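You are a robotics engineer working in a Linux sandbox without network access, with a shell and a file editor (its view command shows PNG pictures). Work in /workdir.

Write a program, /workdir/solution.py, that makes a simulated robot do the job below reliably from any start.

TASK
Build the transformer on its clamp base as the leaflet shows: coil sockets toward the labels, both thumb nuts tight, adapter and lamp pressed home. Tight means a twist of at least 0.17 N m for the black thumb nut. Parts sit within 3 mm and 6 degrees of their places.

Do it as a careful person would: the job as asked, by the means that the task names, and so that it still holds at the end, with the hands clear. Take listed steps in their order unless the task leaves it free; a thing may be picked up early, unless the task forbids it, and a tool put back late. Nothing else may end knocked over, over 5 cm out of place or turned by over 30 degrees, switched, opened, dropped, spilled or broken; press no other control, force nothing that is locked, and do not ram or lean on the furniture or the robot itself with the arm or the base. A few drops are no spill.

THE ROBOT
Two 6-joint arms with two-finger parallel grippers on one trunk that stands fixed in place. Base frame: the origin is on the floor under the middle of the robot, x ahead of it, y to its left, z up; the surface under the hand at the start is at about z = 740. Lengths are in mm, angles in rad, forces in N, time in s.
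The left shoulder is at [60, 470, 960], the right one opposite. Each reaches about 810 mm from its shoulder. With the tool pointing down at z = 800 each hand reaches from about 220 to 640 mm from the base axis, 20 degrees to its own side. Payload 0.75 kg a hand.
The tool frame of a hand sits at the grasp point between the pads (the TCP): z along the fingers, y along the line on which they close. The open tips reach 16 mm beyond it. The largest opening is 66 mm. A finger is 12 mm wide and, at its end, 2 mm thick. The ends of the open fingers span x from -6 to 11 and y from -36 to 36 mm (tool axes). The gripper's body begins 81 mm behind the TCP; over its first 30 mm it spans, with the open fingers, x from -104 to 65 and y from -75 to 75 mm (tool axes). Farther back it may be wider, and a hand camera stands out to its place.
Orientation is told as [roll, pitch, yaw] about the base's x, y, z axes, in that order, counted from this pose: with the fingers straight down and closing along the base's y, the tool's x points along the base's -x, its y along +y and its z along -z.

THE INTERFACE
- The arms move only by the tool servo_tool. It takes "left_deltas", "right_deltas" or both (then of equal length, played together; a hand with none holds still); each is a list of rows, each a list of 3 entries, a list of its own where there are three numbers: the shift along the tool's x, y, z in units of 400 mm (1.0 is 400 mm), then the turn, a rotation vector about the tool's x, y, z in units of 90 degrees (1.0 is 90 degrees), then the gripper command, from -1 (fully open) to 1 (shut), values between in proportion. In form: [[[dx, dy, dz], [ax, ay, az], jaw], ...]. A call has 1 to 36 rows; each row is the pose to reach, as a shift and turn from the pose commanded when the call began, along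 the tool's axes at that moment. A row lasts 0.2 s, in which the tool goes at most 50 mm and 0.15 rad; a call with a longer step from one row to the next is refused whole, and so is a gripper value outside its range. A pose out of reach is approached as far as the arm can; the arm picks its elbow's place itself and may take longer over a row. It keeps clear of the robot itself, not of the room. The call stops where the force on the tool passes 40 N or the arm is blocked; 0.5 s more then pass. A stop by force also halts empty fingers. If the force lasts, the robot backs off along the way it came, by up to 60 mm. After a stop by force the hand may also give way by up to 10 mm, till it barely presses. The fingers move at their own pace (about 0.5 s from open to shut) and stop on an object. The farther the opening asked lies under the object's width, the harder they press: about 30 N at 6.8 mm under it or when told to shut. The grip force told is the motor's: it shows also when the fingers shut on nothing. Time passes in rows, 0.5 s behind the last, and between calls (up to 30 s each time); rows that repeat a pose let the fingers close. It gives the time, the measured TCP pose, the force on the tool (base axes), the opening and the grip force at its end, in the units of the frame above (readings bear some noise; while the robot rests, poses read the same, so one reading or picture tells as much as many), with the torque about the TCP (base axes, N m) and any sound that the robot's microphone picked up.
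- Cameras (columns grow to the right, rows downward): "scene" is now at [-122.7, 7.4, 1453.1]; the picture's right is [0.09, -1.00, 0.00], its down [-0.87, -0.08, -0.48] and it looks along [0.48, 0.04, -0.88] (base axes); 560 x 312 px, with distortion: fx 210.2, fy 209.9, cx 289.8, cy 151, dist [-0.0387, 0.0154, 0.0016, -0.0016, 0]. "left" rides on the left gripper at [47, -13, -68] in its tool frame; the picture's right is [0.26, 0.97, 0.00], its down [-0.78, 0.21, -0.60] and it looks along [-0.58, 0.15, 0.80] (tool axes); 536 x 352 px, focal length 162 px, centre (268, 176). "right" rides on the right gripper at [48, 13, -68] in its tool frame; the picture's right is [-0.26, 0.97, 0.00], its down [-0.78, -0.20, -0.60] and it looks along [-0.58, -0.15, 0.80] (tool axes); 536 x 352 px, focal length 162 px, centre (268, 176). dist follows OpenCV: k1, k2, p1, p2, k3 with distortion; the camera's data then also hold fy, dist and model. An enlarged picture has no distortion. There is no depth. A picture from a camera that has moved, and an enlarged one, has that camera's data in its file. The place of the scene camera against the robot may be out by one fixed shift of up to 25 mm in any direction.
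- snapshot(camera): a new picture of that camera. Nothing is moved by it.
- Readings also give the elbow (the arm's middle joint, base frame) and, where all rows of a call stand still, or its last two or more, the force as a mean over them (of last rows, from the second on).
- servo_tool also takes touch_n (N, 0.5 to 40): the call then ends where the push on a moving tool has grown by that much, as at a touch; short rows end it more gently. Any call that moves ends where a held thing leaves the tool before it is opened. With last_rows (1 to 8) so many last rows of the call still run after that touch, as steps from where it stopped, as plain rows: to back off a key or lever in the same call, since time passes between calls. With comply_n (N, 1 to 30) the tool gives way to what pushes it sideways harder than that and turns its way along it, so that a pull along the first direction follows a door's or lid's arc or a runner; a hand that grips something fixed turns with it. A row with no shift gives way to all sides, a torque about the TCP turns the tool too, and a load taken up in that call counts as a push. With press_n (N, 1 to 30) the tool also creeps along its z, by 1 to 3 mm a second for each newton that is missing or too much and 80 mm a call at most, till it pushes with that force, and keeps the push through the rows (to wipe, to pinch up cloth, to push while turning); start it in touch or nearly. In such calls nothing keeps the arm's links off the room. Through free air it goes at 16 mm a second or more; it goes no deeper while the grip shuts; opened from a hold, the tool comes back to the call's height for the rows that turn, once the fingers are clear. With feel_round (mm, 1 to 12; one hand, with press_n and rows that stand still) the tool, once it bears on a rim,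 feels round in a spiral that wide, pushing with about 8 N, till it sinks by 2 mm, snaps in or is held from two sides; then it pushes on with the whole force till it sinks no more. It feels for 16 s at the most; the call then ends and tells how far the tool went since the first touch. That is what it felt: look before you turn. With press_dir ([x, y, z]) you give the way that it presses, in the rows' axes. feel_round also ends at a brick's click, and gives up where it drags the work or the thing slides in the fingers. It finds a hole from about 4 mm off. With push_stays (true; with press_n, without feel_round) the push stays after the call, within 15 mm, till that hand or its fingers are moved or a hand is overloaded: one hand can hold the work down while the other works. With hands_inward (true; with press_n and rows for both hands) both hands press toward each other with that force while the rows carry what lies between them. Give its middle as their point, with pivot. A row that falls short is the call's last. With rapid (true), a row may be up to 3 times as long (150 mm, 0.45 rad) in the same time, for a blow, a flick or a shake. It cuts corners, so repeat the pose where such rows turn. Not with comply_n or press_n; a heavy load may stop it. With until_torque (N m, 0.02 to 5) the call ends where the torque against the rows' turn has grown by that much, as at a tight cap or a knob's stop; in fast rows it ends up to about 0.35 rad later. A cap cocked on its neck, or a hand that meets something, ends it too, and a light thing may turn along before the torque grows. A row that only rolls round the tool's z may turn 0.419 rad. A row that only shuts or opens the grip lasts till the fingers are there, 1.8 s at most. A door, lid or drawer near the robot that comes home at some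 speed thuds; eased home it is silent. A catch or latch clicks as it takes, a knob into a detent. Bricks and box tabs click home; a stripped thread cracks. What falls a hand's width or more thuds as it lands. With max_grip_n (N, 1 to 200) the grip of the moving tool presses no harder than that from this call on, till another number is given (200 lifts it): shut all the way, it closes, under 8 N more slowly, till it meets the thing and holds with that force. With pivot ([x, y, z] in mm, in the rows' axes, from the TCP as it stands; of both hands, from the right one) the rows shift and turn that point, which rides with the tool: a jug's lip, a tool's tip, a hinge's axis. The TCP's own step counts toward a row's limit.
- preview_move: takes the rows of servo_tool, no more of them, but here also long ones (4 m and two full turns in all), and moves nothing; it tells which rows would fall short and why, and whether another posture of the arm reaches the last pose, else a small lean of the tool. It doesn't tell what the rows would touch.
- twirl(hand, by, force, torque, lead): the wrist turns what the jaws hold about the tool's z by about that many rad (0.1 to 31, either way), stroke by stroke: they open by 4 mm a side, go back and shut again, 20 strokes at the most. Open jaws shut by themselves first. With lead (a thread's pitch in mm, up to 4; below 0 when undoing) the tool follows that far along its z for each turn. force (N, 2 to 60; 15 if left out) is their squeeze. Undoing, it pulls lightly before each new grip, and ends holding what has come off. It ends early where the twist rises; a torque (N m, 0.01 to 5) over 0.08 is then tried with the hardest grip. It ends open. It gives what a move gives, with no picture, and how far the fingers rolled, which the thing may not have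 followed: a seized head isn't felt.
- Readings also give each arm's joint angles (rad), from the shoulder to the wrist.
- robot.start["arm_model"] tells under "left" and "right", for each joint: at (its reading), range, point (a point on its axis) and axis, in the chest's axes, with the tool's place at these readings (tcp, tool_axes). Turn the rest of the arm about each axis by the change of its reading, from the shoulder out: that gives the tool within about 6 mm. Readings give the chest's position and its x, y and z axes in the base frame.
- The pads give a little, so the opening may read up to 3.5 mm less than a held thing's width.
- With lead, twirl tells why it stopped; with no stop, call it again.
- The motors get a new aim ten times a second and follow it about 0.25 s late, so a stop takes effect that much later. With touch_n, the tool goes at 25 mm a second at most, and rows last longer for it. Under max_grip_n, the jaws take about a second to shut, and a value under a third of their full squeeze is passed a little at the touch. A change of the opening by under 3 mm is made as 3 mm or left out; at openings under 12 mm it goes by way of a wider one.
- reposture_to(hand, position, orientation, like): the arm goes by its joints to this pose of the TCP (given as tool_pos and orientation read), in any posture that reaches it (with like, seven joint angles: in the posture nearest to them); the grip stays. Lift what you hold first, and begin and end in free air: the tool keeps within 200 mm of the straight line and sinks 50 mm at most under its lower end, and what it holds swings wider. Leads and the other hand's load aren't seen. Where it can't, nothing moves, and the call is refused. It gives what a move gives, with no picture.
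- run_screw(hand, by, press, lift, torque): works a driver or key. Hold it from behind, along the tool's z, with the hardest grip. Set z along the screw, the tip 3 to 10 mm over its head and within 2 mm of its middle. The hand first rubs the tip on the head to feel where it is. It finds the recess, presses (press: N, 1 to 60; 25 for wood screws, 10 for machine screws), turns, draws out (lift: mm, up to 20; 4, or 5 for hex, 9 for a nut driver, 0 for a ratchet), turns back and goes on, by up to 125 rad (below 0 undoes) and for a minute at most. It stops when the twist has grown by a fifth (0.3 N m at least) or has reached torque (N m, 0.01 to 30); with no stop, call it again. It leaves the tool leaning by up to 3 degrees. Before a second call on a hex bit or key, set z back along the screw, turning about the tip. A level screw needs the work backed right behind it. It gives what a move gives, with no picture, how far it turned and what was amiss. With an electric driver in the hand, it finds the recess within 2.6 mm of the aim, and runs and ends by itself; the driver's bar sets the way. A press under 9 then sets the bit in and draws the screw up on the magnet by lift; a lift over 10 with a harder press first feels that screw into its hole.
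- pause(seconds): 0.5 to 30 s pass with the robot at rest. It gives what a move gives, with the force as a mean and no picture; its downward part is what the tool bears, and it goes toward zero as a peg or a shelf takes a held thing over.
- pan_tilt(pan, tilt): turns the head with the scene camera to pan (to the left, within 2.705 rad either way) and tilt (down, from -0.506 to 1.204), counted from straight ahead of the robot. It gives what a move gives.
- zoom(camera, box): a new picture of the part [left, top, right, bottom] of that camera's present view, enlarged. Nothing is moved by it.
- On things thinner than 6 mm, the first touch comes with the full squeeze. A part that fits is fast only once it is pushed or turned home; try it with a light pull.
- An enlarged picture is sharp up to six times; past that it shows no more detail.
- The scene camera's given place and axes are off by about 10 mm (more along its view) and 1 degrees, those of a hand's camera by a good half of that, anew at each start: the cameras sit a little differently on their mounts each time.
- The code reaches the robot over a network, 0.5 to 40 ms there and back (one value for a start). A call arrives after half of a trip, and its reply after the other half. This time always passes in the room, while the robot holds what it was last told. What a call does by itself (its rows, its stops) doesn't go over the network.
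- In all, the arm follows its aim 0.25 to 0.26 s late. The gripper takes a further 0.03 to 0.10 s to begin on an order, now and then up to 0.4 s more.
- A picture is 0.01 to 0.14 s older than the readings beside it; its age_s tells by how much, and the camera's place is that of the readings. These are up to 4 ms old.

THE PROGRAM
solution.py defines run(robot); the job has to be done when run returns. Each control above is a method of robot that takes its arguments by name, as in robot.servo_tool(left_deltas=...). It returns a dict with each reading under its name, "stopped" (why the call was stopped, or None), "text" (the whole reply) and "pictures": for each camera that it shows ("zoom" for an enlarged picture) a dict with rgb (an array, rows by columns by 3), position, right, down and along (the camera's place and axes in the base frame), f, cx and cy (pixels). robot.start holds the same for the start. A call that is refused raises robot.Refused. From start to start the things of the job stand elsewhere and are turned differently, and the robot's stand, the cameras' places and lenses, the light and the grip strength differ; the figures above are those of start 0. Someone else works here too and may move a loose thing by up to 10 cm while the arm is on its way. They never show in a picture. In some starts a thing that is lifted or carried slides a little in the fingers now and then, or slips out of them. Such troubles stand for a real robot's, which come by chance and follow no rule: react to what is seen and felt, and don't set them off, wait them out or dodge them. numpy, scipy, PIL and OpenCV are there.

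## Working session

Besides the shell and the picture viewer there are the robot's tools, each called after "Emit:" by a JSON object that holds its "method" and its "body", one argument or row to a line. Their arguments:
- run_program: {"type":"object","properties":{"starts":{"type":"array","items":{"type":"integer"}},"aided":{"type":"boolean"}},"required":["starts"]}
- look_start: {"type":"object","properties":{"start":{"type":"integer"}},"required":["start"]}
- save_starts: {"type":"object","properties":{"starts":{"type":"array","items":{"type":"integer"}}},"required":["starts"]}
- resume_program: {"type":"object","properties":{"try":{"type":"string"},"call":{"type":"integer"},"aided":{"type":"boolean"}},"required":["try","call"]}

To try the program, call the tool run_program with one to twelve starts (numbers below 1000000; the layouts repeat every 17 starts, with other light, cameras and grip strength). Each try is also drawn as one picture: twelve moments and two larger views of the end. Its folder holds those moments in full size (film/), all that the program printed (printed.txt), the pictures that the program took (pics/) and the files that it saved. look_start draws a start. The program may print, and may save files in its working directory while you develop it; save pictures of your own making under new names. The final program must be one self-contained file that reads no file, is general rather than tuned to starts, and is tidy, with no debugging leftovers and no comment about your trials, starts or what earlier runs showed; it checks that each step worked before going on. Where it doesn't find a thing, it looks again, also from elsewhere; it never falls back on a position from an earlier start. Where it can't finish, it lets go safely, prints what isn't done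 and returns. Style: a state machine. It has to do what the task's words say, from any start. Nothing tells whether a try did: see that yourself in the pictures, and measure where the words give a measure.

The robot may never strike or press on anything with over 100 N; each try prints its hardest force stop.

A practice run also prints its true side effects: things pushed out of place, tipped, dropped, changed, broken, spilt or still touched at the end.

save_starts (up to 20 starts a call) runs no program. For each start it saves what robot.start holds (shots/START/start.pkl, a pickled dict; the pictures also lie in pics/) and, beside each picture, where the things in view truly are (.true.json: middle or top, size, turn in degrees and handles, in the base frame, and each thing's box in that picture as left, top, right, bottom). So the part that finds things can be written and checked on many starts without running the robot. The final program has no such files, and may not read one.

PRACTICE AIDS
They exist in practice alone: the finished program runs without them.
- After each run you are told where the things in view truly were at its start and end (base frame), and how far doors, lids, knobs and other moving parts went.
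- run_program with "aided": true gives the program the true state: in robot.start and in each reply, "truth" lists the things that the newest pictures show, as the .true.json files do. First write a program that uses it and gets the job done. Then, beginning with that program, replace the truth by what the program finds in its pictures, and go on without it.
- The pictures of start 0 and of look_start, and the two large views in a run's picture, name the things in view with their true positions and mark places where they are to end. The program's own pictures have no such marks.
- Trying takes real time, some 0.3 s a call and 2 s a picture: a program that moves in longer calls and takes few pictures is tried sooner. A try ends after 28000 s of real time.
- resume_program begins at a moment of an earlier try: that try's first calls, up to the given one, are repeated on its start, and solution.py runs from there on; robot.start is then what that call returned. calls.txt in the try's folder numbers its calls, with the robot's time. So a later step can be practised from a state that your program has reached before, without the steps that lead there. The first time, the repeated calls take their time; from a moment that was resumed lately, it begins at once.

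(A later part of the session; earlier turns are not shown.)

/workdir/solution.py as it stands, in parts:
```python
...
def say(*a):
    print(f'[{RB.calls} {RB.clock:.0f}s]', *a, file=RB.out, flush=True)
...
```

```bash
cd /workdir && cat src/j_job.py
```

```text
# ---------------------------------------------------------------------------
# The leaflet's steps
# ---------------------------------------------------------------------------

class Step:
    """A part, the thing that takes it, and its seat on that thing.

    depth: the height over the seat at which it enters its guide.  stop: the height at which it stands
    until it is fastened.  play: how far it is usually off when seated, and slack: how far it may seem
    to be, in mm and degrees.  layer: it covers lower layers.  lean: how far the hand aims past the stop."""

    def __init__(self, part, holder, seat, depth, play, slack, layer=None, stop=0.0, lean=2.0):
        self.part, self.holder, self.seat = part, holder, pose(seat)
        self.depth, self.play, self.slack, self.layer, self.stop, self.lean = depth, play, slack, layer, stop, lean
        self.fast, self.done, self.misplaced = False, False, False
        self.tries, self.turned = 0, 0.0

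    @property
    def goal(self):
        return self.holder.place @ self.seat

    @property
    def built(self):
        return self.part.known and self.part.parent is self.holder

    def twin(self):
        """Of the turns that leave the part the same, the one that brings it nearest to its seat."""
        return max(self.part.kind.twins, key=lambda R: np.trace(self.goal[:3, :3].T @ self.part.place[:3, :3] @ R))

    def offset(self):
        """How the part is off its seat, along the seat's axes."""
        off = change_between(self.goal, self.part.place @ pose(rotation=self.twin()))
        off[5] *= self.part.kind is not NUT
        return off

    def near(self):
        off = self.offset()
        return norm(off[:2]) < 10 and norm(off[3:]) < 12 * DEG and -8 < off[2] < self.depth + 3

    def entered(self):
        if self.fast or self.turned > 2 * np.pi:
            return self.near()
        off = self.offset()
        return (norm(off[:2]) < self.slack[0] and abs(off[5]) < self.slack[1] * DEG and norm(off[3:5]) < 6 * DEG
                and -5 < off[2] < max(self.depth - 3, 2))

    def confirm(self):
        """Takes in that the part is in its guide, and notes whether that completes the step."""
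        self.part.flip(self.twin())
        height = self.offset()[2]
        self.done = height < (3.5 if self.fast else 0.8 if self.stop else 2) and (self.fast or self.part.kind is not NUT)
        if self.done or self.stop:
            (shift, yaw), tilt = self.play, 1 if self.stop else 0.15
            self.part.tie(self.seat, spread((shift, shift, 0.2 if self.done else 6), (tilt, tilt, yaw)))

    def lose(self):
        self.part.hang_on(None)
        self.fast, self.done = False, False

    def covers(self, other):
        return self.built and None not in (self.layer, other.layer) and self.layer > other.layer

    def awkwardness(self, T):
        """A cost for tool poses at the seat: what is screwed or pressed is best held and seen from above."""
        lean = np.arccos(np.clip(-T[:, 2, 2], -1, 1))
        return (lean ** 2 + 2.5 * ramp(T[:, 2, 0], -0.6, -1)) * bool(self.stop)


def leaflet_steps(things):
    _, _, base, red, blue, bar, core, yoke, lamp, adapter, *nuts = things
    return [Step(core, base, (0, 0, POCKET_FLOOR + 35), 19, (0.5, 0.5), (4, 4), layer=0),
            Step(blue, core, (-LEG_X, 0, 7), 50, (0.5, 2), (4, 7), layer=1),
            Step(red, core, (LEG_X, 0, 7), 50, (0.5, 2), (4, 7), layer=1),
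            Step(yoke, core, (0, 0, 45), 0, (3, 5), (1.7, 3), layer=2),
            Step(bar, base, (0, 0, 109), 24, (0.6, 0.4), (4, 2.5), layer=3, lean=-1),  # leaning on it would shift the yoke
            Step(nuts[0], base, (-POST_X, 0, 121.5), 14, (0.3, 60), (4, 1), stop=5.5),
            Step(nuts[1], base, (POST_X, 0, 121.5), 14, (0.3, 60), (4, 1), stop=5.5),
            Step(adapter, blue, (0, SOCKET_Y, 11.5), 15, (0.5, 1), (4, 7), stop=6),
            Step(lamp, red, (0, SOCKET_Y, 11.5), 15, (0.5, 1), (4, 7), stop=6)]


# ---------------------------------------------------------------------------
# The job: a state machine. Each state is a method that returns the next one.
# ---------------------------------------------------------------------------

class Job:
    MAX_TRIES = 24  # grasps and setbacks for one step
    HEAD_POSES = ((0.0, 0.85), (0.15, 0.8), (-0.15, 0.9))
    NUT_OPENING = 42.0  # mm
    LIGHT_GRIP, FULL_GRIP = 10, 200  # N
    SNUG, TIGHT = 0.18, 0.36  # N m as read, with up to 0.1 of the wrist's own friction
    THREAD = 38.0  # rad that a nut turns before it bears on the bar
    PUSHES = (10, 16, 22, 28, 34)  # N
    HOME = 0.7  # mm over its seat, under which a module is past its catch
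    FEELERS = np.array([(0, 0, 0), (0, 0, 0), (0, 1.4, 0), (0, -1.4, 0), (1.4, 0, 0), (-1.4, 0, 0)])  # mm beside a guide

    def __init__(self, robot):
        self.bench = Bench(robot)
        self.steps = leaflet_steps(self.bench.things)
        self.step, self.arm, self.transfer = self.steps[0], self.bench.arms[0], None
        self.calibrated, self.mishaps, self.aside = False, 0, np.zeros(3)

    @property
    def part(self):
        return self.step.part

    @property
    def camera(self):
        return self.bench.eyes[self.arm]

    def after_setback(self, state, trouble):
        print(f"{self.part.name}: {trouble}")
        self.step.tries += 1
        self.mishaps += 1
        if state == self.finish:
            return self.report
        if state == self.give_up:
            return self.finish
        return self.recover if self.step.tries <= self.MAX_TRIES else self.give_up

    # Looking and deciding

    def start(self):
        for arm in self.bench.arms:
            arm.take_over()
        return self.search

    def search(self):
        """Looks over the table with the arms out of the way, and closer for what the next step needs."""
        bench = self.bench
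        for arm in bench.arms:
            bench.park(arm)
        if not bench.board.known:
            bench.aim_head(*self.HEAD_POSES[self.step.tries % len(self.HEAD_POSES)])
        bench.survey()
        if not bench.board.known:
            raise Setback("the board is not in sight")
        if bench.base.known and not self.calibrated:
            for arm in bench.arms[::-1]:
                bench.calibrate(arm)
            self.calibrated = True
        self.pick_step()
        for thing in (bench.base, self.part):
            if not thing.known and not bench.hunt(thing):
                bench.decoys.clear()
                raise Setback(f"the {thing.name} is not in sight")
        return self.check

    def check(self):
        """Looks from close by whether the part put on last sits in its place, and the loose yoke in its own."""
        bench = self.bench
        clamped = any(step.turned for step in self.steps)
        verdicts = {step: [] for step in self.steps
                    if step.built and (not step.done or step.part.kind is YOKE and not clamped)}
        for step in verdicts:
            step.part.doubt(spread(1.2, 1.2))
        looks = 0
        for arm, yaw in itertools.product(sorted(bench.arms, key=lambda arm: arm is not self.arm), (25, 65, -10)):
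            unsure = [step for step, said in verdicts.items() if "in" not in said and len(said) < 2]
            if not unsure or looks == 4:
                break
            parts = [step.part for step in unsure]
            if bench.view_from(arm, np.mean([part.middle for part in parts], 0), 180, yaw, leans=(30, 45, 15, 0)):
                looks += 1
                seen = bench.measure_assembly(bench.eyes[arm], [bench.base] + parts)
                if seen[bench.base] == 0:
                    raise Setback("the base is not where it was")
                say('  check', *[f'{s.part.name} {seen[s.part] and round(seen[s.part], 2)} {dq(s.offset())}' for s in unsure], truth_off(self))  #dev
                for step in unsure:
                    if seen[step.part] == 0:
                        verdicts[step].append("gone")
                    elif (seen[step.part] or 0) > 0.38:
                        verdicts[step].append("in" if step.entered() else "off")
        for step, said in verdicts.items():
            if "in" in said or not said and step.entered():
                step.confirm()
            elif len(said) > 1 or not step.done:
                step.lose()
                step.misplaced = step.part.known = "off" in said
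        return self.choose

    def pick_step(self):
        """Takes up the first step that is not done; a post gets the nearest nut that is free."""
        self.step = step = next((step for step in self.steps if not step.done), self.step)
        if step.part.kind is NUT and not step.built:
            rival = next(other for other in self.steps if other.part.kind is NUT and other is not step)
            distances = [norm(nut.middle - step.goal[:3, 3]) if nut.known else np.inf for nut in (step.part, rival.part)]
            if distances[1] < distances[0] and not rival.built:
                step.part, rival.part = rival.part, step.part

    def choose(self):
        """Decides what to do next, and with which hand and grasp."""
        bench = self.bench
        self.pick_step()
        step = self.step
        if step.done:
            return self.finish
        step.tries += 1
        if step.tries > self.MAX_TRIES:
            return self.give_up
        if not (self.part.known and bench.base.known and self.calibrated):
            return self.search
        if not step.built and not step.misplaced and step.near():
            self.part.hang_on(step.holder)
            return self.check
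        if self.part.kind is NUT and step.built:
            return self.run_down
        bench.lay_on_ground(self.part)
        in_the_way = [other for other in self.steps if other.covers(step)]
        self.step = in_the_way[-1] if in_the_way else step
        space = Space(bench.others(self.part))
        self.transfer = not in_the_way and plan_transfer(space, bench.arms, step) or plan_removal(space, bench.arms, self.part)
        if not self.transfer:
            return self.inspect
        self.arm, self.mishaps = self.transfer.arm, 0
        say(self.part.name, self.arm.side, 'at', pq(self.part.place), 'grasp', pq(self.transfer.grasp), 'rest', self.transfer.rest is not None and pq(self.transfer.rest))  #dev
        return self.approach

    def inspect(self):
        """Takes a close look at a part that seems to lie where no hand can take it."""
        bench, point = self.bench, self.part.middle
        self.step.lose()
        for arm in sorted(bench.arms, key=lambda arm: norm(arm.root.place[:3, 3] - point)):
            if bench.view_from(arm, point, 200, (30, 75, -10)[self.step.tries % 3]):
                self.find_nearby(arm)
                return self.choose
        self.part.known = False
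        raise Setback("it is out of reach")

    def find_nearby(self, arm, seen=0.0):
        """Searches around the place where the part was expected and so much of its outline was seen."""
        bench, part, point = self.bench, self.part, self.part.middle
        favourites = [(part.place, spread(1, 2))] if seen else []
        part.known = bench.locate_near(arm, part, point, part.shape.radius + 40, favourites) or seen > 0.45
        if not part.known:
            bench.decoys.append((part.kind, point))
            raise Setback("it is not where it was")

    # Picking up

    def approach(self):
        """Hovers over the part and makes sure that it lies as planned."""
        bench, arm, part = self.bench, self.arm, self.part
        bench.make_room_for(arm)
        space, planned = Space(bench.others()), part.place
        at_part = arm.posture_for(planned @ self.transfer.grasp)
        for height in (55, 75, 100, 130, 165):
            hover = raised(arm, at_part, height)
            points, room = body(arm, hover[None], FULL_OPENING)
            if not space.cramped(points, room + 6).any():
                break
        arm.travel(plan_path(space, arm, hover))
        arm.set_jaw(FULL_OPENING)
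        part.doubt(spread((2, 2, 0.3), (1, 1, 3), planned))
        bench.lay_on_ground(part)
        seen = bench.measure(self.camera, [part])[0] or 0
        if seen < (0.42 if part.seen_closely else 0.65):
            self.step.lose()
            self.find_nearby(arm, seen)
        moved = change_between(planned, part.place)
        return self.grasp if norm(moved[:3]) < 3 and norm(moved[3:]) < 5 * DEG else self.choose

    def grasp(self):
        bench, arm, part, transfer = self.bench, self.arm, self.part, self.transfer
        arm.set_jaw(transfer.opening)
        bench.go(arm, shifted(part.place @ transfer.grasp, 35 * UP))
        bench.see_fingers(arm)
        for height in (16, 0, 0):
            if bench.measure(self.camera, [part], least=0.2)[0] == 0:
                arm.grudges.append(part.place @ transfer.grasp)
                raise Setback("it is not where it was")
            target = shifted(part.place @ transfer.grasp, height * UP)
            say('  off', dq(change_between(target, arm.place)))  #dev
            if norm(change_between(target, arm.place)[:3]) > 2:
                arm.slide(target, 7, free=height > 0, dwell=1)
        if norm(change_between(target, arm.place)[:3]) > 9:
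            arm.grudges.append(target)
            raise Setback("the hand does not get to it")
        arm.set_jaw(0, max_grip_n=self.FULL_GRIP)
        say('  width', arm.opening, transfer.width, arm.reply[arm.side + '_finger_force'])  #dev
        if not transfer.width - 4.5 < arm.opening < transfer.span + 2:
            arm.grudges.append(arm.place)
            raise Setback("it is not between the fingers")
        plugged = self.step.built and self.step.stop
        self.step.lose()
        self.step.misplaced, self.step.turned, self.aside, arm.sounds = False, 0.0, np.zeros(3), ""
        held = inv(arm.place) @ part.place
        skew = np.cross(held[:3, :3] @ transfer.axis, Y_AXIS)
        squared = ramp(arm.opening + 1.5, transfer.span, transfer.width) if transfer.span > transfer.width + 2 else 1
        centre = apply(held, transfer.point)
        part.put(arm.tool, pose(centre * (1, 0, 1), turn(squared * skew)) @ pose(-centre) @ held, spread(0, norm(skew) / DEG / 3))
        arm.load, part.seen_closely = part, True
        part.doubt(sliding(part, 1.8, 4))
        if plugged:
            part.flip(self.step.twin())
            return self.press
        bench.rise(arm)
        self.see_load()
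        say('  in hand', dq(change_between(transfer.grasp, inv(part.local))))  #dev
        return self.carry

    def holds_part(self):
        return self.arm.load is not None and self.arm.opening > self.transfer.width - 4.5

    def see_load(self, around=None):
        """Measures how the part sits in the fingers, and in the same picture the assembly around a thing."""
        bench, part = self.bench, self.part
        if not self.holds_part():
            raise Setback("it has slipped from the fingers")
< truncated lines 312-316 >
...[0]}
        if seen[part] is not None and seen[part] < 0.4:
            part.doubt(sliding(part, 6, 15))
            if bench.measure(self.camera, [part])[0] == 0:
                raise Setback("it has slid in the fingers")
        return seen

    def holds_firmly(self):
        """Whether the pads still cover enough of a part that is to be turned or pressed."""
        off = apply(self.part.local, self.transfer.point) - apply(inv(self.transfer.grasp), self.transfer.point)
        return not self.step.stop or (abs(off[0]) < 4.5 and off[2] < 4.5)

    # Putting down

    def carry(self):
        """Decides where the part can go with the grasp that the hand truly has."""
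        arm, part, step, transfer = self.arm, self.part, self.step, self.transfer
        space, grasp = Space(self.bench.others()), inv(part.local)
        if transfer.to_seat and self.mishaps < 2 and self.holds_firmly():
            goals = np.array([step.goal @ pose(rotation=twin) @ grasp for twin in part.kind.twins])
            costs = posture_costs(space, arm, goals, arm.weight, transfer.span + RELEASE_PLAY, step.depth + 14, lenient=True)
            if np.isfinite(costs.min()):
                twin = part.kind.twins[(costs + step.awkwardness(goals)).argmin()]
                part.flip(twin.T)
                transfer.grasp, transfer.point = pose(rotation=twin) @ transfer.grasp, twin @ transfer.point
                return self.align
        now, hand_down = part.place[:3, :3], TOOL_DOWN @ part.local[:3, :3]
        usual, *unusual = (nearest_twin(part.kind, R, hand_down) for R in part.kind.rests)
        toppling = [now @ turn(0.55 * tipping(part.kind, now, [usual]))] * (step.tries % 3 == 2)
        planned = [] if transfer.rest is None else [transfer.rest]
        for places in itertools.chain([planned], (resting_places(space, part.kind, turns) for turns in ([usual], toppling, unusual) if turns)):
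            if places:
                costs = posture_costs(space, arm, np.array(places) @ grasp, arm.weight, transfer.span + RELEASE_PLAY, 30, lenient=True)
                if np.isfinite(costs.min()):
                    transfer.to_seat, transfer.rest = False, places[costs.argmin()]
                    return self.set_down
        return self.abandon

    def set_down(self):
        bench, arm, part, rest = self.bench, self.arm, self.part, self.transfer.rest
        bench.go(arm, shifted(rest, 20 * UP) @ inv(part.local))
        self.see_load()
        view = View(self.camera.enlarge(self.camera.size / 2, 1), self.camera.gain)
        for thing in (bench.board, bench.base):
            bench.fit(self.camera, view, thing)
        arm.slide(shifted(rest, 5 * UP) @ inv(part.local), 7, dwell=1)
        arm.slide(shifted(rest, -2 * UP) @ inv(part.local), 3, free=False, dwell=1)
        self.let_go()
        part.put(None, pose(np.r_[part.place[:2, 3], rest[2, 3]], rest[:3, :3]), spread((2, 2, 0.3), (1, 1, 4), rest))
        bench.rise(arm)
        part.known = bench.measure(self.camera, [part])[0] != 0
        return self.choose

    def abandon(self):
        """Lowers the part onto the freest spot of the board, and lets it settle as it will."""
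        bench, arm, part = self.bench, self.arm, self.part
        space, options = Space(bench.others()), []
        hand, room = hand_skin(arm.side, 2 * round(arm.opening / 2))
        points, room = np.vstack([apply(part.local, part.kind.skin), hand]), np.r_[np.full(len(part.kind.skin), 3), room]
        for R in [arm.place[:3, :3]] + [rot_z(yaw) @ rot_y(-0.3) @ TOOL_DOWN @ rot_z(roll) for yaw in SIDES for roll in (0, 1.5, 3)]:
            for x, y in itertools.product(range(260, 560, 30), range(-260, 261, 30)):
                T = pose((x, y, 0), R)
                T[2, 3] = (space.grown(apply(T, points), room) - apply(T, points)[:, 2]).max()
                fall = apply(T @ part.local, part.kind.skin)[:, 2].min() - BOARD_TOP
                options.append((strain(arm.posture_for(T), 0.08) + abs(fall) / 3 + np.hypot(x - 380, y) / 60, T))
        for _, T in sorted(options, key=lambda option: option[0])[:60:5]:
            with contextlib.suppress(Setback):
                bench.go(arm, shifted(T, 15 * UP))
                arm.slide(T, 4, free=False, dwell=1)
                break
        self.let_go()
        part.known = False
        bench.rise(arm)
        return self.search

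    def let_go(self):
        self.arm.set_jaw(self.transfer.span + RELEASE_PLAY)
        self.part.hang_on(None)
        self.arm.load = None

    # Fitting a part into its seat

    def tool_at(self, height):
        """The tool's pose that holds the part so high over its seat."""
        return self.step.goal @ pose(height * UP + self.aside) @ inv(self.part.local)

    def watch(self):
        """Measures the held part against its seat; returns how it is off."""
        bench, step = self.bench, self.step
        near = self.see_load(step.holder)
        far = bench.measure_assembly(bench.head, [self.part, step.holder], [self.part])
        if not any(seen[thing] for seen in (near, far) for thing in (bench.base, step.holder)):
            raise Setback("the base is not where it was")
        say('  off seat', dq(step.offset()), 'F', self.arm.reply[self.arm.side + '_ft_force'], truth_off(self))  #dev
        return step.offset()

    def hover(self, *heights, free=False):
        """Holds the part at each of the heights over the mouth of its guide; free tells that it starts untouched."""
        for k, height in enumerate(heights):
            self.arm.slide(self.tool_at(self.step.depth + height), 4, free=free or k > 0, dwell=1)
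            self.watch()

    def align(self):
        """Brings the part right over the mouth of its guide."""
        bench, arm, step = self.bench, self.arm, self.step
        self.aside = np.zeros(3)
        bench.go(arm, self.tool_at(step.depth + 16))
        before = self.part.local
        self.watch()
        slid = change_between(before, self.part.local)
        if norm(slid[:3]) > 5 or norm(slid[3:]) > 6 * DEG:
            return self.carry
        if not any(node is step.holder and np.allclose(T, step.seat) for node, T, _ in self.part.haunts):
            self.part.haunts += [(step.holder, shifted(step.seat, height * UP), spread((2, 2, 3), 4))
                                 for height in {0, step.stop, step.depth}]
        self.hover(9, 5, 2, free=True)
        return self.insert if step.depth else self.land

    def land(self):
        """Sets a part that has no guide down on its seat, again and again until it lands true."""
        for attempt in range(8):
            self.arm.slide(self.tool_at(-1.5), 4, free=False, dwell=1)
            off = self.watch()
            if norm(off[:2]) < 0.7 + 0.1 * attempt and off[2] < 1.5 and self.step.entered():
                return self.release
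            self.aside[:2] = np.clip(self.aside[:2] - 0.4 * off[:2], -1.5, 1.5)
            self.hover(5, 2)
        raise Setback("it does not land true")

    def insert(self):
        arm, step = self.arm, self.step
        if not any(self.feel_into_guide(k) for k in range(len(self.FEELERS))):
            raise Setback("it comes down on the rim")
        arm.slide(self.tool_at(step.stop - step.lean), 4, free=False, dwell=1)
        height = self.watch()[2]
        if not step.entered() or not step.stop and height > max(step.depth / 4, 2):
            raise Setback("it does not go down")
        return self.press if self.part.kind in (ADAPTER, LAMP) else self.release

    def feel_into_guide(self, attempt):
        """Lowers the part gently at or beside the mouth of its guide; returns whether it goes in."""
        arm, step = self.arm, self.step
        if attempt:
            self.aside = self.FEELERS[attempt].copy()
            self.hover(5, 2)
        for sunk in (6,) if step.stop else (6, 9):
            arm.slide(self.tool_at(step.depth - sunk), 2, free=False, dwell=1)
            if self.watch()[2] > step.depth - sunk + 3.5:
                return False
        return True

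    def press(self):
        """Pushes a module down harder and harder until it is heard or seen to snap home."""
        arm, step, height = self.arm, self.step, self.step.stop
        try:
            for push in self.PUSHES:
                if height < self.HOME or not arm.bear_down(push):
                    break
                say('  push', push, arm.reply[arm.side + '_ft_force'], arm.reply.get('heard'), truth_off(self))  #dev
                if "snap" in arm.sounds:
                    break
                height = self.watch()[2]
                if height > step.stop + 2.5:
                    raise Setback("it jams in the sockets")
        except Setback:
            if "snap" not in arm.sounds:
                raise
        step.fast, arm.push = "snap" in arm.sounds or height < self.HOME, np.zeros(3)
        arm.grudges.append(arm.place)
        return self.release

    def release(self):
        bench, arm, step, part = self.bench, self.arm, self.step, self.part
        height = step.offset()[2]
        self.let_go()
        part.hang_on(step.holder)
        part.shift(np.r_[0, 0, -height / 2, 0, 0, 0])
        part.doubt(spread((0.7, 0.7, abs(height) / 2 + 1), 1))
        bench.rise(arm)
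        bench.base.doubt(spread((1, 1, 0), (0, 0, 0.5)))
        seen = bench.measure_assembly(self.camera, [part, step.holder])[part]
        say('  released', dq(step.offset()), truth_off(self))  #dev
        return self.run_down if part.kind is NUT and seen and step.entered() else self.check

    # Screwing a nut

    def centre_on_nut(self, roll):
        """Brings the open fingers around the nut, with the last joint at the angle roll."""
        bench, arm, nut = self.bench, self.arm, self.part
        for _ in range(5):
            nut.doubt(spread((0, 0, 0.5), 0))
            if bench.measure_assembly(self.camera, [bench.base, nut])[nut] == 0:
                raise Setback("it is not on its stud")
            T = turning_pose(arm, nut) @ pose(rotation=rot_z(roll))
            off = change_between(T, arm.place)
            if norm(off[:2]) < 0.9 and abs(off[2]) < 1.2:
                break
            arm.slide(shifted(T, 8 * UP * (off[2] < -15)), 5, dwell=1)

    def grip_nut(self, roll, force):
        """Shuts the fingers on the nut's head; again if that draws them up or down toward the bar."""
        for _ in range(4):
            self.centre_on_nut(roll)
            self.arm.set_jaw(0, max_grip_n=force)
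            drawn = change_between(turning_pose(self.arm, self.part), self.arm.place)[2]
            say('  gripped', round(drawn, 1), self.arm.opening)  #dev
            if 20.5 < self.arm.opening < 26 and abs(drawn) < 3.5:
                return
            self.arm.squeeze(self.NUT_OPENING)
        raise Setback("it is not between the fingers")

    def turn_nut(self, roll):
        """Turns the last joint to the angle roll; returns the twist that the nut then bears."""
        self.step.turned += roll - self.arm.posture[5]
        self.arm.roll(roll)
        if not 12 < self.arm.opening < 26:
            raise Setback("it has slipped from the fingers")
        return self.arm.twist

    def run_down(self):
        """Spins the nut down its stud in long strokes with a light grip, until it is close over the bar."""
        bench, step, nut = self.bench, self.step, self.part
        if step.turned > 2.5 * self.THREAD:
            return self.give_up
        step.fast = False
        step.confirm()
        self.arm = arm = min(bench.arms, key=lambda arm: norm(arm.root.place[:2, 3] - nut.middle[:2]))
        bench.make_room_for(arm)
        bench.go(arm, shifted(turning_pose(arm, nut) @ pose(rotation=rot_z(-2)), 25 * UP))
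        arm.set_jaw(self.NUT_OPENING)
        bench.see_fingers(arm)
        snug = False
        while step.turned < self.THREAD - 5 and not snug:
            self.grip_nut(-2, self.LIGHT_GRIP)
            snug, step.tries = self.turn_nut(2) > self.SNUG, 0
            say('  stroke twist', round(arm.twist, 2), arm.opening, 'h', step.offset()[2].round(1), truth_off(self))  #dev
            arm.squeeze(self.NUT_OPENING)
            arm.roll(-2)
            nut.shift(np.r_[-0.6 * UP, 0, 0, 0])
        return self.tighten

    def tighten(self):
        """Turns the nut on in small steps with the full grip, until it has twice resisted firmly."""
        arm = self.arm
        for _ in range(8):
            arm.roll(-1.3)
            self.grip_nut(-1.3, self.FULL_GRIP)
            twists, angle = [0], -1.3
            while angle < 1.3 and not self.step.fast:
                angle += 0.07 if max(twists[-2:]) > self.SNUG else 0.2
                twists.append(self.turn_nut(angle))
                self.step.fast = sum(twist > self.TIGHT for twist in twists) >= 2
            say('  tighten', np.round(twists[1:], 2), arm.opening, arm.reply.get('heard'), 'h', self.step.offset()[2].round(1), truth_off(self))  #dev
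            arm.squeeze(self.NUT_OPENING)
            if self.step.fast:
                self.bench.rise(arm)
                return self.check
        raise Setback("it does not get tight")

    # Setbacks and the end

    def recover(self):
        """Frees the hand; then tries again with the part that it holds, or takes a fresh look."""
        bench, arm = self.bench, self.arm
        arm.push = np.zeros(3)
        if self.holds_part():
            if self.mishaps == 2:
                arm.grudges.append(arm.place)
            bench.rise(arm, 15)
            arm.take_over()
            if self.mishaps > 5:
                return self.abandon
            if bench.measure(bench.head, [bench.base])[0] == 0:
                bench.locate(bench.head, bench.head.panorama(bench.WORK_AREA, 1150), bench.base)
                bench.base.known = True
            self.see_load()
            return self.carry
        if arm.load:
            arm.load.hang_on(None)
            arm.load.known, arm.load = False, None
        if arm.jaw < arm.opening - 1:
            arm.squeeze(min(arm.opening + GRASP_PLAY, FULL_OPENING))
        if arm.place[2, 3] < BOARD_TOP + 180:
            bench.rise(arm)
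        for arm in bench.arms:
            if not arm.synced:
                arm.take_over()
        return self.search

    def give_up(self):
        if self.holds_part():
            self.bench.rise(self.arm, 15)
            self.abandon()
        return self.finish

    def finish(self):
        for arm in self.bench.arms:
            self.bench.park(arm)
        return self.report

    def report(self):
        undone = [step.part.name for step in self.steps if not step.done]
        print("Not done: " + ", ".join(undone) if undone else "The transformer is built.")


def run(robot):
    job = Job(robot)
    state = job.start
    while state:
        try:
            state = state()
        except (Setback, robot.Refused) as trouble:
            state = job.after_setback(state, trouble)
```

```bash
cd /workdir && sed -n 308,320p src/j_job.py; cat src/i_bench.py
```

```text
        """Measures how the part sits in the fingers, and in the same picture the assembly around a thing."""
        bench, part = self.bench, self.part
        if not self.holds_part():
            raise Setback("it has slipped from the fingers")
        part.doubt(sliding(part, 0.6, 0.8))
        if around:
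            seen = bench.measure_assembly(self.camera, [part, around], [part])
        else:
            seen = {part: bench.measure(self.camera, [part])[0]}
        if seen[part] is not None and seen[part] < 0.4:
            part.doubt(sliding(part, 6, 15))
            if bench.measure(self.camera, [part])[0] == 0:
                raise Setback("it has slid in the fingers")


# ---------------------------------------------------------------------------
# The bench: arms, cameras and things as the robot believes them to be
# ---------------------------------------------------------------------------

def sliding(part, shift, angle):
    """The covariance of a held part that slides (mm) and turns (degrees) between the pads."""
    across = adjoint(inv(part.local) @ pose(FINGERTIP - 5 * UP))
    return across @ spread((shift, shift / 6, shift), (angle / 4, angle, angle / 6)) @ across.T


class Bench:
    WORK_AREA = np.array([(x, y, z) for x, z in ((190, 740), (740, 900)) for y in (-450, 490)])

    def __init__(self, robot):
        self.robot, self.belief = robot, Belief()
        self.arms = [Arm(robot, side, self.belief) for side in SHOULDERS]
        self.eyes = {arm: Camera(robot, arm.side, arm.camera) for arm in self.arms}
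        self.head = Camera(robot, "scene", Node(self.belief, None, np.eye(4), spread(1, 1)))
        self.things = [Thing(self.belief, name, kind) for name, kind in (
            ("board", BOARD), ("leaflet", LEAFLET), ("base", BASE), ("red coil", RED_COIL), ("blue coil", BLUE_COIL),
            ("bar", BAR), ("core", CORE), ("yoke", YOKE), ("lamp", LAMP), ("adapter", ADAPTER),
            ("thumb nut", NUT), ("thumb nut", NUT))]
        self.board, self.leaflet, self.base, _, _, self.bar = self.things[:6]
        for thing in self.things:
            thing.haunts += [(self.board, T, spread((2, 2, 0.3), (0.5, 0.5, 2))) for T in STORAGE.get(thing.kind, ())]
        self.decoys = []  # (kind, point) of finds that a closer look did not bear out

    def others(self, *skipped):
        """The known things that are not in a hand."""
        held = [arm.load for arm in self.arms]
        return [thing for thing in self.things if thing.known and thing not in skipped and thing not in held]

    # Moving

    def go(self, arm, T):
        """Takes the tool to T along a free path."""
        arm.travel(plan_path(Space(self.others()), arm, arm.posture_for(T)))

    def rise(self, arm, least=35.0):
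        """Lifts the hand straight up, and so far that its load comes clear of what is under it."""
        if arm.load:
            skin = apply(arm.load.place, arm.load.kind.skin)
            least = max(least, (Space(self.others()).grown(skin, 3) - skin[:, 2]).max() + 10)
        heights = np.linspace(0, least, int(least / 8) + 2)[1:]
        arm.follow([raised(arm, arm.posture, height) for height in heights], dwell=1)

    def park(self, arm):
        T = pose((300, SHOULDERS[arm.side][1], 1080), TOOL_DOWN)
        if norm(arm.place[:3, 3] - T[:3, 3]) > 50:
            self.go(arm, T)

    def make_room_for(self, arm):
        for other in self.arms:
            if other is not arm:
                self.park(other)

    def view_from(self, arm, point, distance, yaw, leans=(0, 15, 30, 45), ahead=0.3):
        """Brings the hand's camera to look at a point, from the robot's side or by yaw degrees from its own.

        leans: tilts of the hand to try.  ahead: how far beyond the fingertips the point is to be seen.
        Returns whether the arm can do that."""
        space = Space(self.others())
        for farther, lean in itertools.product((1, 1.25, 1.6), leans):
            R = rot_z(-yaw * DEG * np.sign(SHOULDERS[arm.side][1])) @ rot_y(-lean * DEG) @ TOOL_DOWN
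            q = arm.posture_for(pose(point - R @ apply(arm.camera.local, farther * distance * unit(UP - ahead * Y_AXIS)), R))
            points, room = body(arm, q[None], FULL_OPENING)
            if strain(q) < 0.8 and not space.cramped(points, np.maximum(room + 6, 18)).any():
                self.make_room_for(arm)
                arm.travel(plan_path(space, arm, q))
                if arm.jaw < FULL_OPENING:
                    arm.set_jaw(FULL_OPENING)
                return True
        return False

    # Seeing

    def blockers(self, camera, skipped):
        """What may hide the node skipped from a camera."""
        found = [(thing.shape, thing.place, 0.7) for thing in self.things
                 if thing.known and thing.root.known and thing not in (skipped, self.board)]
        for arm in self.arms:
            own = camera is self.eyes[arm]
            if skipped is not arm.tool:
                found.append((fingers(round(arm.opening)), arm.place, 1.2 if own else 4))
            if not own:
                _, elbow, wrist, _ = chain(arm.posture)
                found.append((HAND_BODY, arm.place, 8))
                for a, b in ((np.zeros(3), elbow), (elbow, wrist)):
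                    axes = Rotation.align_vectors([b - a], [UP])[0].as_matrix()
                    found.append((LIMB, arm.root.place @ pose(a, axes), 12))
        back = inv(camera.node.place)
        return [(shape, back @ T, margin) for shape, T, margin in found]

    def fit(self, camera, view, node, shape=None, least=0.3):
        """Corrects the belief if the view shows a thing about where it is expected.

        Returns the share of its edges that were found: 0 if that is under least, None if it is hidden."""
        T, _, covariance = self.belief.link(camera.node, node)
        covariance, blockers = covariance + self.fit_error(T), self.blockers(camera, node)
        fit = Fit(view, shape or node.shape, T, covariance, blockers)
        if any(node is arm.load and camera is self.eyes[arm] for arm in self.arms):
            slid = Fit(view, node.shape, T, covariance + sliding(node, 3, 4), blockers, seed=1)
            if slid.support > fit.support + 0.04:
                fit = slid
        if fit.support < 0.5 and fit.in_plain_view and not shape:
            wider = Fit(view, node.shape, T, 3 * covariance + spread(4, 2), blockers, seed=1)
            if wider.support > max(fit.support + 0.15, 0.55) and wider.in_plain_view:
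                fit = wider
        surprise = fit.change @ np.linalg.solve(covariance, fit.change)
        say_fit(self, camera, view, node, fit, surprise)  #dev
        if fit.count < 15 or fit.support < np.interp(surprise, (30, 100), (least, 0.5)):
            return 0 if fit.in_plain_view else None
        if surprise > 30:
            if fit.count < 120 and fit.visible < 0.6:
                return None
            self.blame(camera, node, fit.change)
        self.take_in(camera, node, fit)
        return fit.support

    @staticmethod
    def fit_error(T):
        """The error that remains in the fit of a thing at T in a camera's frame, most of it in depth."""
        sight = inv(T)[:3, 3]
        return spread(0.15 + 0.0003 * norm(sight), 0.25) + np.pad(0.005 ** 2 * np.outer(sight, sight), (0, 3))

    def take_in(self, camera, node, fit):
        self.belief.correct(self.belief.link(camera.node, node)[1], fit.information, fit.pull, self.fit_error(fit.T))

    def blame(self, camera, node, change):
        """Makes room in the belief for an unforeseen change: the thing has moved, or a hand is not where it seems."""
        hands = [arm.tool for arm in self.arms if (camera is self.eyes[arm]) != (node is arm.load)]
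        for culprit in [node] + (hands if not isinstance(node.parent, Thing) else []):
            local = adjoint(inv(culprit.place) @ node.place) @ change
            if culprit in (self.board, self.leaflet, self.base):
                local[2:5] = 0
            culprit.doubt(np.outer(local, local))

    def measure(self, camera, things, framed=None, least=0.3):
        """Fits the things in one picture that holds them all, or those framed."""
        view = camera.look_at(np.vstack([apply(thing.place, thing.shape.corners) for thing in framed or things]))
        return [self.fit(camera, view, thing, least=least) for thing in things]

    def measure_assembly(self, camera, framed, held=()):
        """Fits the base, all that is built on it and what is held over it, in one picture."""
        self.base.doubt(spread((0.3, 0.3, 0), (0, 0, 0.15)))
        things = [thing for thing in self.others() if thing.root is self.base]
        things = [*held, *sorted(things, key=lambda thing: thing is not self.base)]
        return dict(zip(things, self.measure(camera, things, framed)))

    def lay_on_ground(self, thing):
        """Takes in that a loose thing lies flat if it seems to lie nearly so, and never within the table."""
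        if thing.parent:
            return
        kind, middle = thing.kind, pose(thing.shape.middle)
        tip = tipping(kind, thing.place[:3, :3], kind.rests)
        level = thing.place @ middle @ pose(rotation=turn(tip)) @ inv(middle)
        T, flat = Ground(self.others(thing)).settle(kind, level, thing.middle[2])
        if flat and norm(tip) < 5 * DEG and abs(T[2, 3] - level[2, 3]) < 3.5:
            thing.tie(T, spread((1000, 1000, 0.3), (0.3, 0.3, 1000), T))
        skin = apply(thing.place, kind.skin)
        sunk = (Ground([self.board]).under(skin) - skin[:, 2]).max()
        if 0 < sunk < 3:
            thing.local = shifted(thing.local, sunk * UP)

    def locate(self, camera, view, thing, favourites=()):
        """Searches a whole view for a thing, at last also on top of the others; returns whether it is there."""
        thing.known = False
        ground = Ground([other for other in self.others(self.leaflet) if other.root.known])
        for on_things, enough in ((False, 0.62), (True, 0.8))[:2 if self.base.known and thing.kind.grips else 1]:
            search = Search(view, camera.node.place, thing.kind, ground, self.blockers(camera, thing), on_things)
            rating, T, covariance, fit = search.best(
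                self.belief.link(self.board if self.board.known else None, camera.node)[2],
                [*favourites, *((node.place @ T, covariance) for node, T, covariance in thing.haunts if node.known)],
                [point for kind, point in self.decoys if kind is thing.kind],
                [(other.shape, inv(thing.place) @ other.place) for other in self.others() if other.root is thing])
            say('   locate', camera.name, thing.name, on_things, round(rating, 2), T is not None and pq(T), fit and round(fit.support, 2))  #dev
            if rating > enough:
                thing.known, thing.seen_closely = True, camera is not self.head
                thing.put(None, T, covariance + spread((60, 60, 0), (0, 0, 20), T))
                self.take_in(camera, thing, fit)
                self.fit(camera, view, thing)
                break
        return thing.known

    def locate_near(self, arm, thing, point, reach, favourites=()):
        """Searches for a thing around a point through a hand's camera."""
        camera = self.eyes[arm]
        area = point + reach * np.array([(x, y, z) for x in SIDES for y in SIDES for z in (-0.1, 0.3)])
        return self.locate(camera, camera.panorama(area, 2.5 * norm(point - arm.camera.place[:3, 3])), thing, favourites)

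    def aim_head(self, pan, tilt):
        self.robot.pan_tilt(pan=pan, tilt=tilt)
        told = View(self.robot.snapshot(camera="scene")["pictures"]["scene"]).told
        self.head.node.put(None, told, spread(15, 1.2))

    def survey(self):
        """Checks the loose things in the head camera's view, and searches it for those that are missing."""
        view = self.head.panorama(self.WORK_AREA, 1150)
        for thing in self.others():
            if not thing.parent:
                thing.doubt(spread((2, 2, 0), (0, 0, min(2, 100 / thing.shape.radius)), thing.place))
                seen = self.fit(self.head, view, thing)
                thing.known = seen is None or seen > 0.45
        for thing in self.things:
            if not thing.known and self.locate(self.head, view, thing) and thing is self.base:
                self.board.flip(HALF_TURN[int(thing.place[:3, 1] @ self.board.place[:3, 1] < 0)])

    def hunt(self, thing):
        """Searches for a thing through the hands' cameras, also behind what hides it from the head."""
        behind = self.base.place[:3, 3] + (80, 0, 0) if self.base.known else np.array([500, 0, BOARD_TOP])
        for arm in self.arms:
            side = np.sign(SHOULDERS[arm.side][1])
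            for point, yaw in ((behind + (0, 60 * side, 0), 90), ((520, 280 * side, BOARD_TOP), 45),
                               ((330, 280 * side, BOARD_TOP), 90), ((330, 60 * side, BOARD_TOP), 90)):
                if self.view_from(arm, np.array(point), 270, yaw) and self.locate_near(arm, thing, np.array(point), 140):
                    return True
        return False

    def see_fingers(self, arm):
        camera, shape = self.eyes[arm], fingers(round(arm.opening, 1))
        self.fit(camera, camera.look_at(apply(arm.place, shape.point), 12), arm.tool, shape)

    def calibrate(self, arm):
        """Learns where the hand and its camera truly are from views of the fingers, the base and the board."""
        camera, point = self.eyes[arm], self.base.place[:3, 3] + (-20, 30 * np.sign(SHOULDERS[arm.side][1]), 40)
        for distance, yaw in ((340, 35), (290, 90), (280, 0)):
            if self.view_from(arm, point, distance, yaw, ahead=0):
                wide = camera.enlarge(camera.size / 2, 1)
                camera.balance(wide["rgb"])
                self.see_fingers(arm)
                if self.fit(camera, View(wide, camera.gain), self.base):
                    self.fit(camera, View(wide, camera.gain), self.board)
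                    self.measure(camera, [self.base])
```

```bash
cd /workdir && cat src/h_search.py
```

```text
# ---------------------------------------------------------------------------
# Finding a thing anywhere in a view
# ---------------------------------------------------------------------------

@functools.lru_cache
def lying_turns(kind):
    """The different turns in which a thing can lie, each with a cost for being unusual."""
    turns = {}
    for (rank, rest), k in itertools.product(enumerate(kind.rests), range(36)):
        R = rot_z(k * 10 * DEG) @ rest
        turns.setdefault(max(tuple((R @ twin).round(2).ravel() + 0.0) for twin in kind.twins), (R, 0.06 * min(rank, 2)))
    return list(turns.values())


def fill(image, pixels, value):
    hull = cv2.convexHull((pixels.clip(-2e4, 2e4) * 16).astype(np.int32))
    cv2.fillConvexPoly(image, hull, value, cv2.LINE_8, 4)


class Search:
    """Matches a kind's silhouettes to the colours that nothing known explains, then fits its edges.

    With on_things, the coloured faces of the known things count as a ground on which it may lie."""

    def __init__(self, view, eye, kind, ground, blockers, on_things=False):
        self.view, self.eye, self.kind, self.ground, self.blockers = view, eye, kind, ground, blockers
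        wood, mat = view.paint("wood"), view.paint("mat")
        self.unexplained, backdrop = np.ones_like(mat), np.zeros_like(mat)
        for shape, place, _ in blockers:
            for solid in shape.solids:
                seen, coloured = apply(place, solid.corners), on_things and solid.paint in ("navy", "red", "blue")
                if seen[:, 2].max() > 10:
                    fill(backdrop if coloured else self.unexplained, view.project(seen), int(coloured))
        self.unexplained = cv2.erode(self.unexplained, np.ones((3, 3), np.uint8))
        if on_things:
            backdrop *= np.max([view.paint(name) for name in {"slate", "red", "blue"} - set(kind.colours)], 0)
        bare = mat if kind is BOARD else np.max([wood, mat, backdrop], 0)
        colour = np.max([view.paint(name) for name in kind.colours], 0) * (1 - backdrop)
        self.merits = cv2.merge([1.5 * colour - 0.5 - 0.5 * bare, 0.6 - 1.2 * bare, -colour]) * self.unexplained[..., None]
        self.colour = colour * self.unexplained * self._table(np.maximum(wood, mat))

    @staticmethod
    def _table(bare):
        """Which pixels lie within the outline of the mat and the board."""
        count, labels, stats, _ = cv2.connectedComponentsWithStats((cv2.blur(bare, (9, 9)) > 0.6).astype(np.uint8))
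        table = np.zeros_like(bare)
        if count > 1:
            large = 1 + np.flatnonzero(stats[1:, 4] > 0.1 * stats[1:, 4].max())
            fill(table, np.argwhere(np.isin(labels, large))[:, ::-1], 1)
        return table

    def point(self, pixel, height):
        """Where the line of sight through a pixel reaches a height."""
        ray = self.eye[:3, :3] @ self.view.rays(pixel)
        return self.eye[:3, 3] + ray * (height - self.eye[2, 3]) / min(ray[2], -0.05)

    def pixels_per_mm(self, point):
        return self.view.f / norm(point - self.eye[:3, 3])

    def seeds(self, count):
        """Pixels in the middle of patches of the right colour and about the right size."""
        height = BOARD_TOP + np.ptp(self.kind.shape.corners, axis=0).min() / 2
        size = np.sqrt(np.sort(np.ptp(self.kind.shape.corners, axis=0))[1:].prod())
        shrink = max(size * self.pixels_per_mm(self.point(self.view.size / 2, height)) / 16, 1)
        small = cv2.resize(self.colour, None, fx=1 / shrink, fy=1 / shrink, interpolation=cv2.INTER_AREA)
        blurred = [cv2.GaussianBlur(small, (0, 0), sigma, borderType=cv2.BORDER_CONSTANT) for sigma in (4, 12)]
        response, found = blurred[0] - 0.8 * blurred[1], []
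        while len(found) < count and response.max() > 0.05:
            cell = np.unravel_index(response.argmax(), response.shape)[::-1]
            cv2.circle(response, cell, 11, 0, -1)
            pixel = (np.array(cell) + 0.5) * shrink - 0.5
            x, y, _ = self.point(pixel, height)
            if 170 < x < (1100 if self.kind is LEAFLET else 780) and abs(y) < 500:
                found.append(pixel)
        return found

    def lying(self, pixel, R, floor):
        """The pose with the turn R whose middle is seen at the pixel."""
        middle = R @ self.kind.shape.middle
        return pose(self.point(pixel, floor + middle[2] - (self.kind.skin @ R[2]).min()) - middle, R)

    def match(self, poses, reach):
        """For poses near each other: their best merits, and where their middles are then seen."""
        shape, back = self.kind.shape, inv(self.eye)
        middle = apply(poses[0], shape.middle)
        scale = min(30 / (shape.radius * self.pixels_per_mm(middle)), 1)
        half, reach = 44, int(30 * reach)
        centre = self.view.project(apply(back, middle))
        levels = int(np.log2(1 / scale))
        merits = self.merits[::2 ** levels, ::2 ** levels]
        warp = np.c_[scale * 2 ** levels * np.eye(2), half + reach - scale * centre]
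        patch = cv2.warpAffine(merits, warp, (2 * (half + reach) + 1,) * 2)
        for T in poses:
            seen = back @ T
            origin = self.view.project(apply(seen, shape.middle))
            stamp = np.zeros((2 * half + 1, 2 * half + 1, 3), np.float32)
            for solid in sorted(shape.solids, key=lambda s: -norm(apply(seen, s.middle))):
                trim = solid.paint in ("steel", "bulb") and self.kind is not BAR
                fill(stamp, (self.view.project(apply(seen, solid.corners)) - origin) * scale + half, (1 - trim, trim, 0))
            whole = stamp.sum(2)
            stamp[..., 2] = cv2.dilate(whole, np.ones((7, 7), np.uint8)) - whole
            _, merit, _, at = cv2.minMaxLoc(cv2.matchTemplate(patch, stamp, cv2.TM_CCORR))
            yield merit / max(whole.sum(), 1), centre + (np.array(at) - reach) / scale

    def rest(self, pixel, R, ceiling=np.inf):
        """Where a thing seen at the pixel with about the turn R rests, and how well that is known."""
        T = self.lying(pixel, R, BOARD_TOP if np.isinf(ceiling) else ceiling)
        for _ in range(3):
            T, flat = self.ground.settle(self.kind, pose(T[:3, 3], R), ceiling)
            middle = apply(T, self.kind.shape.middle)
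            T = shifted(T, self.point(pixel, middle[2]) - middle)
        size = max(self.kind.shape.radius / 40, 1)
        height, tilt = (0.3 / size, 0.4 / size ** 2) if flat else (1.5, 4)
        return T, spread((2.5 * size, 2.5 * size, height), (tilt, tilt, 8), T)

    def rests(self, pixel, R):
        """The same for each of the levels that pass closely under the line of sight."""
        line = np.array([self.point(pixel, height) for height in np.arange(TABLE_TOP, TABLE_TOP + 160, 2)])
        floors = self.ground.under(line)
        levels, counts = np.unique(floors[np.abs(line[:, 2] - floors - 18) < 14].round(1), return_counts=True)
        found = [self.rest(pixel, R)]
        for level in levels[counts > 2][:3]:
            T, covariance = self.rest(pixel, R, level)
            if not any(same_place(self.kind, T, other, 5, 6) for other, _ in found):
                found.append((T, covariance))
        return found

    def best(self, camera_doubt, favourites, decoys, riders):
        """The best (rating, pose, covariance, fit) of all.

        favourites: (pose, covariance) to try as well.  decoys: points where the thing is not.
        riders: (shape, pose on the thing) of what is built on it."""
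        turns, guesses = lying_turns(self.kind), []
        for seed in self.seeds(6 + len(decoys)):
            if any(norm(self.point(seed, decoy[2]) - decoy) < 15 for decoy in decoys):
                continue
            floor = float(self.ground.under(self.point(seed, BOARD_TOP)))
            matches = self.match([self.lying(seed, R, min(floor, BOARD_TOP)) for R, _ in turns], 0.8)
            guesses += [(merit - cost, pixel, R, cost) for (merit, pixel), (R, cost) in zip(matches, turns)]
        guesses.sort(key=lambda guess: -guess[0])
        tries, results, taken = [(T, covariance, -0.15) for T, covariance in favourites], [(0, None, None, None)], []
        for merit, pixel, R, cost in guesses:
            if merit < max(guesses[0][0] - 0.25, 0.1) or len(taken) >= 6:
                break
            T = self.lying(pixel, R, BOARD_TOP)
            if not any(same_place(self.kind, T, other, 0.6 * self.kind.shape.radius, 35) for other in taken):
                taken.append(T)
                tries += [(*rest, cost) for rest in self.rests(pixel, R)]
        for T, covariance, cost in tries:
            seen = inv(self.eye) @ T
            across = adjoint(inv(seen))
            blockers = self.blockers + [(shape, seen @ place, 3) for shape, place in riders]
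            fit = Fit(self.view, self.kind.shape, seen, covariance + across @ camera_doubt @ across.T, blockers)
            if fit.count > 12:
                merit, _ = next(self.match([self.eye @ fit.T], 0))
                results.append((merit + fit.support * min(fit.visible + 0.4, 1) - cost, T, covariance, fit))
        return max(results, key=lambda result: result[0])


def mismatch(kind, T, goal):
    """By how many mm and degrees the pose T misses goal, or a twin of goal."""
    angle = min(norm(turn_of(T[:3, :3].T @ goal[:3, :3] @ twin)) for twin in kind.twins)
    return norm(apply(T, kind.shape.middle) - apply(goal, kind.shape.middle)), angle / DEG


def same_place(kind, T, other, distance, angle):
    return bool((np.array(mismatch(kind, T, other)) < (distance, angle)).all())
```

```bash
cd /workdir && cat > final.sh <<'E'
#!/bin/bash
cd /workdir && cat src/*.py | grep -v '#dev$' > solution.py && python -m py_compile solution.py && wc -l solution.py && grep -n 'say(\|say_fit\|truth' solution.py
E
chmod +x final.sh; grep -n '#dev' src/*.py | wc -l; cat tmp/tr.sh; W=170 tmp/tr.sh 038_start61 | tail -70
```

```text
14
#!/bin/bash
# usage: tr.sh run [from-call] [all]
f=$(ls -d /workdir/runs/$1* | head -1)/trace.txt
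awk -v n=${2:-0} '{c=substr($1,2)+0} c>=n' $f | { if [ -z "$3" ]; then grep -v -E ' fit .* (ok|hid) '; else cat; fi; } | sed 's/  */ /g; s/\[ /[/g; s/-0\. /0 /g; s/\. / /g' | cut -c1-${W:-150}
[786 834s] == choose (1751)
[786 834s] == inspect (1751)
[790 841s] locate right lamp False 1.1 [678.5 -92.5 748.5 69.3 -69.3 -69.3] 0.69
[790 841s] == choose (1763)
[790 841s] == inspect (1763)
[793 845s] locate right lamp False 1.08 [679.3 -87.9 748.5 69.3 -69.3 -69.3] 0.66
[793 845s] == choose (1770)
[793 845s] == inspect (1770)
[796 851s] locate right lamp False 1.24 [683.1 -93.7 748.5 69.3 -69.3 -69.3] 0.66
[796 851s] == choose (1777)
[796 851s] == inspect (1777)
[799 854s] locate right lamp False 0.99 [679.5 -91.3 748.5 73.7 -61.9 -61.9] 0.65
[799 854s] == choose (1782)
[799 854s] == inspect (1782)
[802 859s] locate right lamp False 0.95 [679.4 -87.7 748.5 69.3 -69.3 -69.3] 0.63
[802 859s] == choose (1787)
[802 859s] == inspect (1788)
[805 864s] locate right lamp False 1.26 [682.9 -93.3 748.5 69.3 -69.3 -69.3] 0.67
[805 864s] == choose (1794)
[805 864s] == inspect (1794)
[808 868s] locate right lamp False 1.1 [678.9 -91 748.5 69.3 -69.3 -69.3] 0.67
[808 868s] == choose (1801)
[808 868s] == inspect (1801)
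[811 872s] locate right lamp False 0.98 [679.3 -87.7 748.5 69.3 -69.3 -69.3] 0.65
[811 872s] == choose (1809)
[811 872s] == inspect (1809)
[814 878s] locate right lamp False 1.24 [682.7 -93.8 748.5 69.3 -69.3 -69.3] 0.67
[814 878s] == choose (1819)
[814 878s] == inspect (1819)
[817 881s] locate right lamp False 1.1 [680.3 -91.3 748.5 69.3 -69.3 -69.3] 0.69
[817 881s] == choose (1825)
[817 881s] == inspect (1825)
[820 885s] locate right lamp False 1.06 [679.4 -88.7 748.5 69.3 -69.3 -69.3] 0.64
[820 885s] == choose (1832)
[820 885s] == inspect (1832)
[823 891s] locate right lamp False 1.29 [683.2 -93.1 748.5 69.3 -69.3 -69.3] 0.69
[823 891s] == choose (1840)
[823 891s] == inspect (1840)
[826 894s] locate right lamp False 1.05 [682.8 -89.5 748.5 52.4 -90.7 -90.7] 0.67
[826 894s] == choose (1846)
[826 894s] == inspect (1847)
[829 898s] locate right lamp False 1.02 [678.5 -90.1 748.5 69.3 -69.3 -69.3] 0.67
[829 898s] == choose (1854)
[829 898s] == inspect (1854)
[832 904s] locate right lamp False 1.23 [681.1 -92.8 748.5 69.3 -69.3 -69.3] 0.65
[832 904s] == choose (1861)
[832 904s] == inspect (1861)
[835 908s] locate right lamp False 1.05 [681.5 -91.2 748.5 52.4 -90.7 -90.7] 0.67
[835 908s] == choose (1868)
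[835 908s] == inspect (1868)
[838 912s] locate right lamp False 0.99 [679.3 -88.4 748.5 69.3 -69.3 -69.3] 0.66
[838 912s] == choose (1875)
[838 912s] == inspect (1875)
[841 918s] locate right lamp False 1.24 [681.8 -92.6 748.5 69.3 -69.3 -69.3] 0.67
[841 918s] == choose (1885)
[841 918s] == inspect (1885)
[844 921s] locate right lamp False 1.06 [684.5 -88.8 748.5 52.4 -90.7 -90.7] 0.68
[844 921s] == choose (1891)
[844 921s] == inspect (1891)
[847 925s] locate right lamp False 0.98 [679.2 -88.5 748.5 69.3 -69.3 -69.3] 0.66
[847 925s] == choose (1896)
[847 925s] == inspect (1896)
[850 931s] locate right lamp False 1.23 [681 -92.6 748.5 69.3 -69.3 -69.3] 0.66
[850 931s] == choose (1906)
[850 931s] == inspect (1906)
[853 934s] locate right lamp False 1.04 [681.7 -89.5 748.5 52.4 -90.7 -90.7] 0.65
[853 934s] == choose (1912)
[853 934s] == give_up (1912)
[853 934s] == finish (1912)
[854 940s] == report (1918)
```

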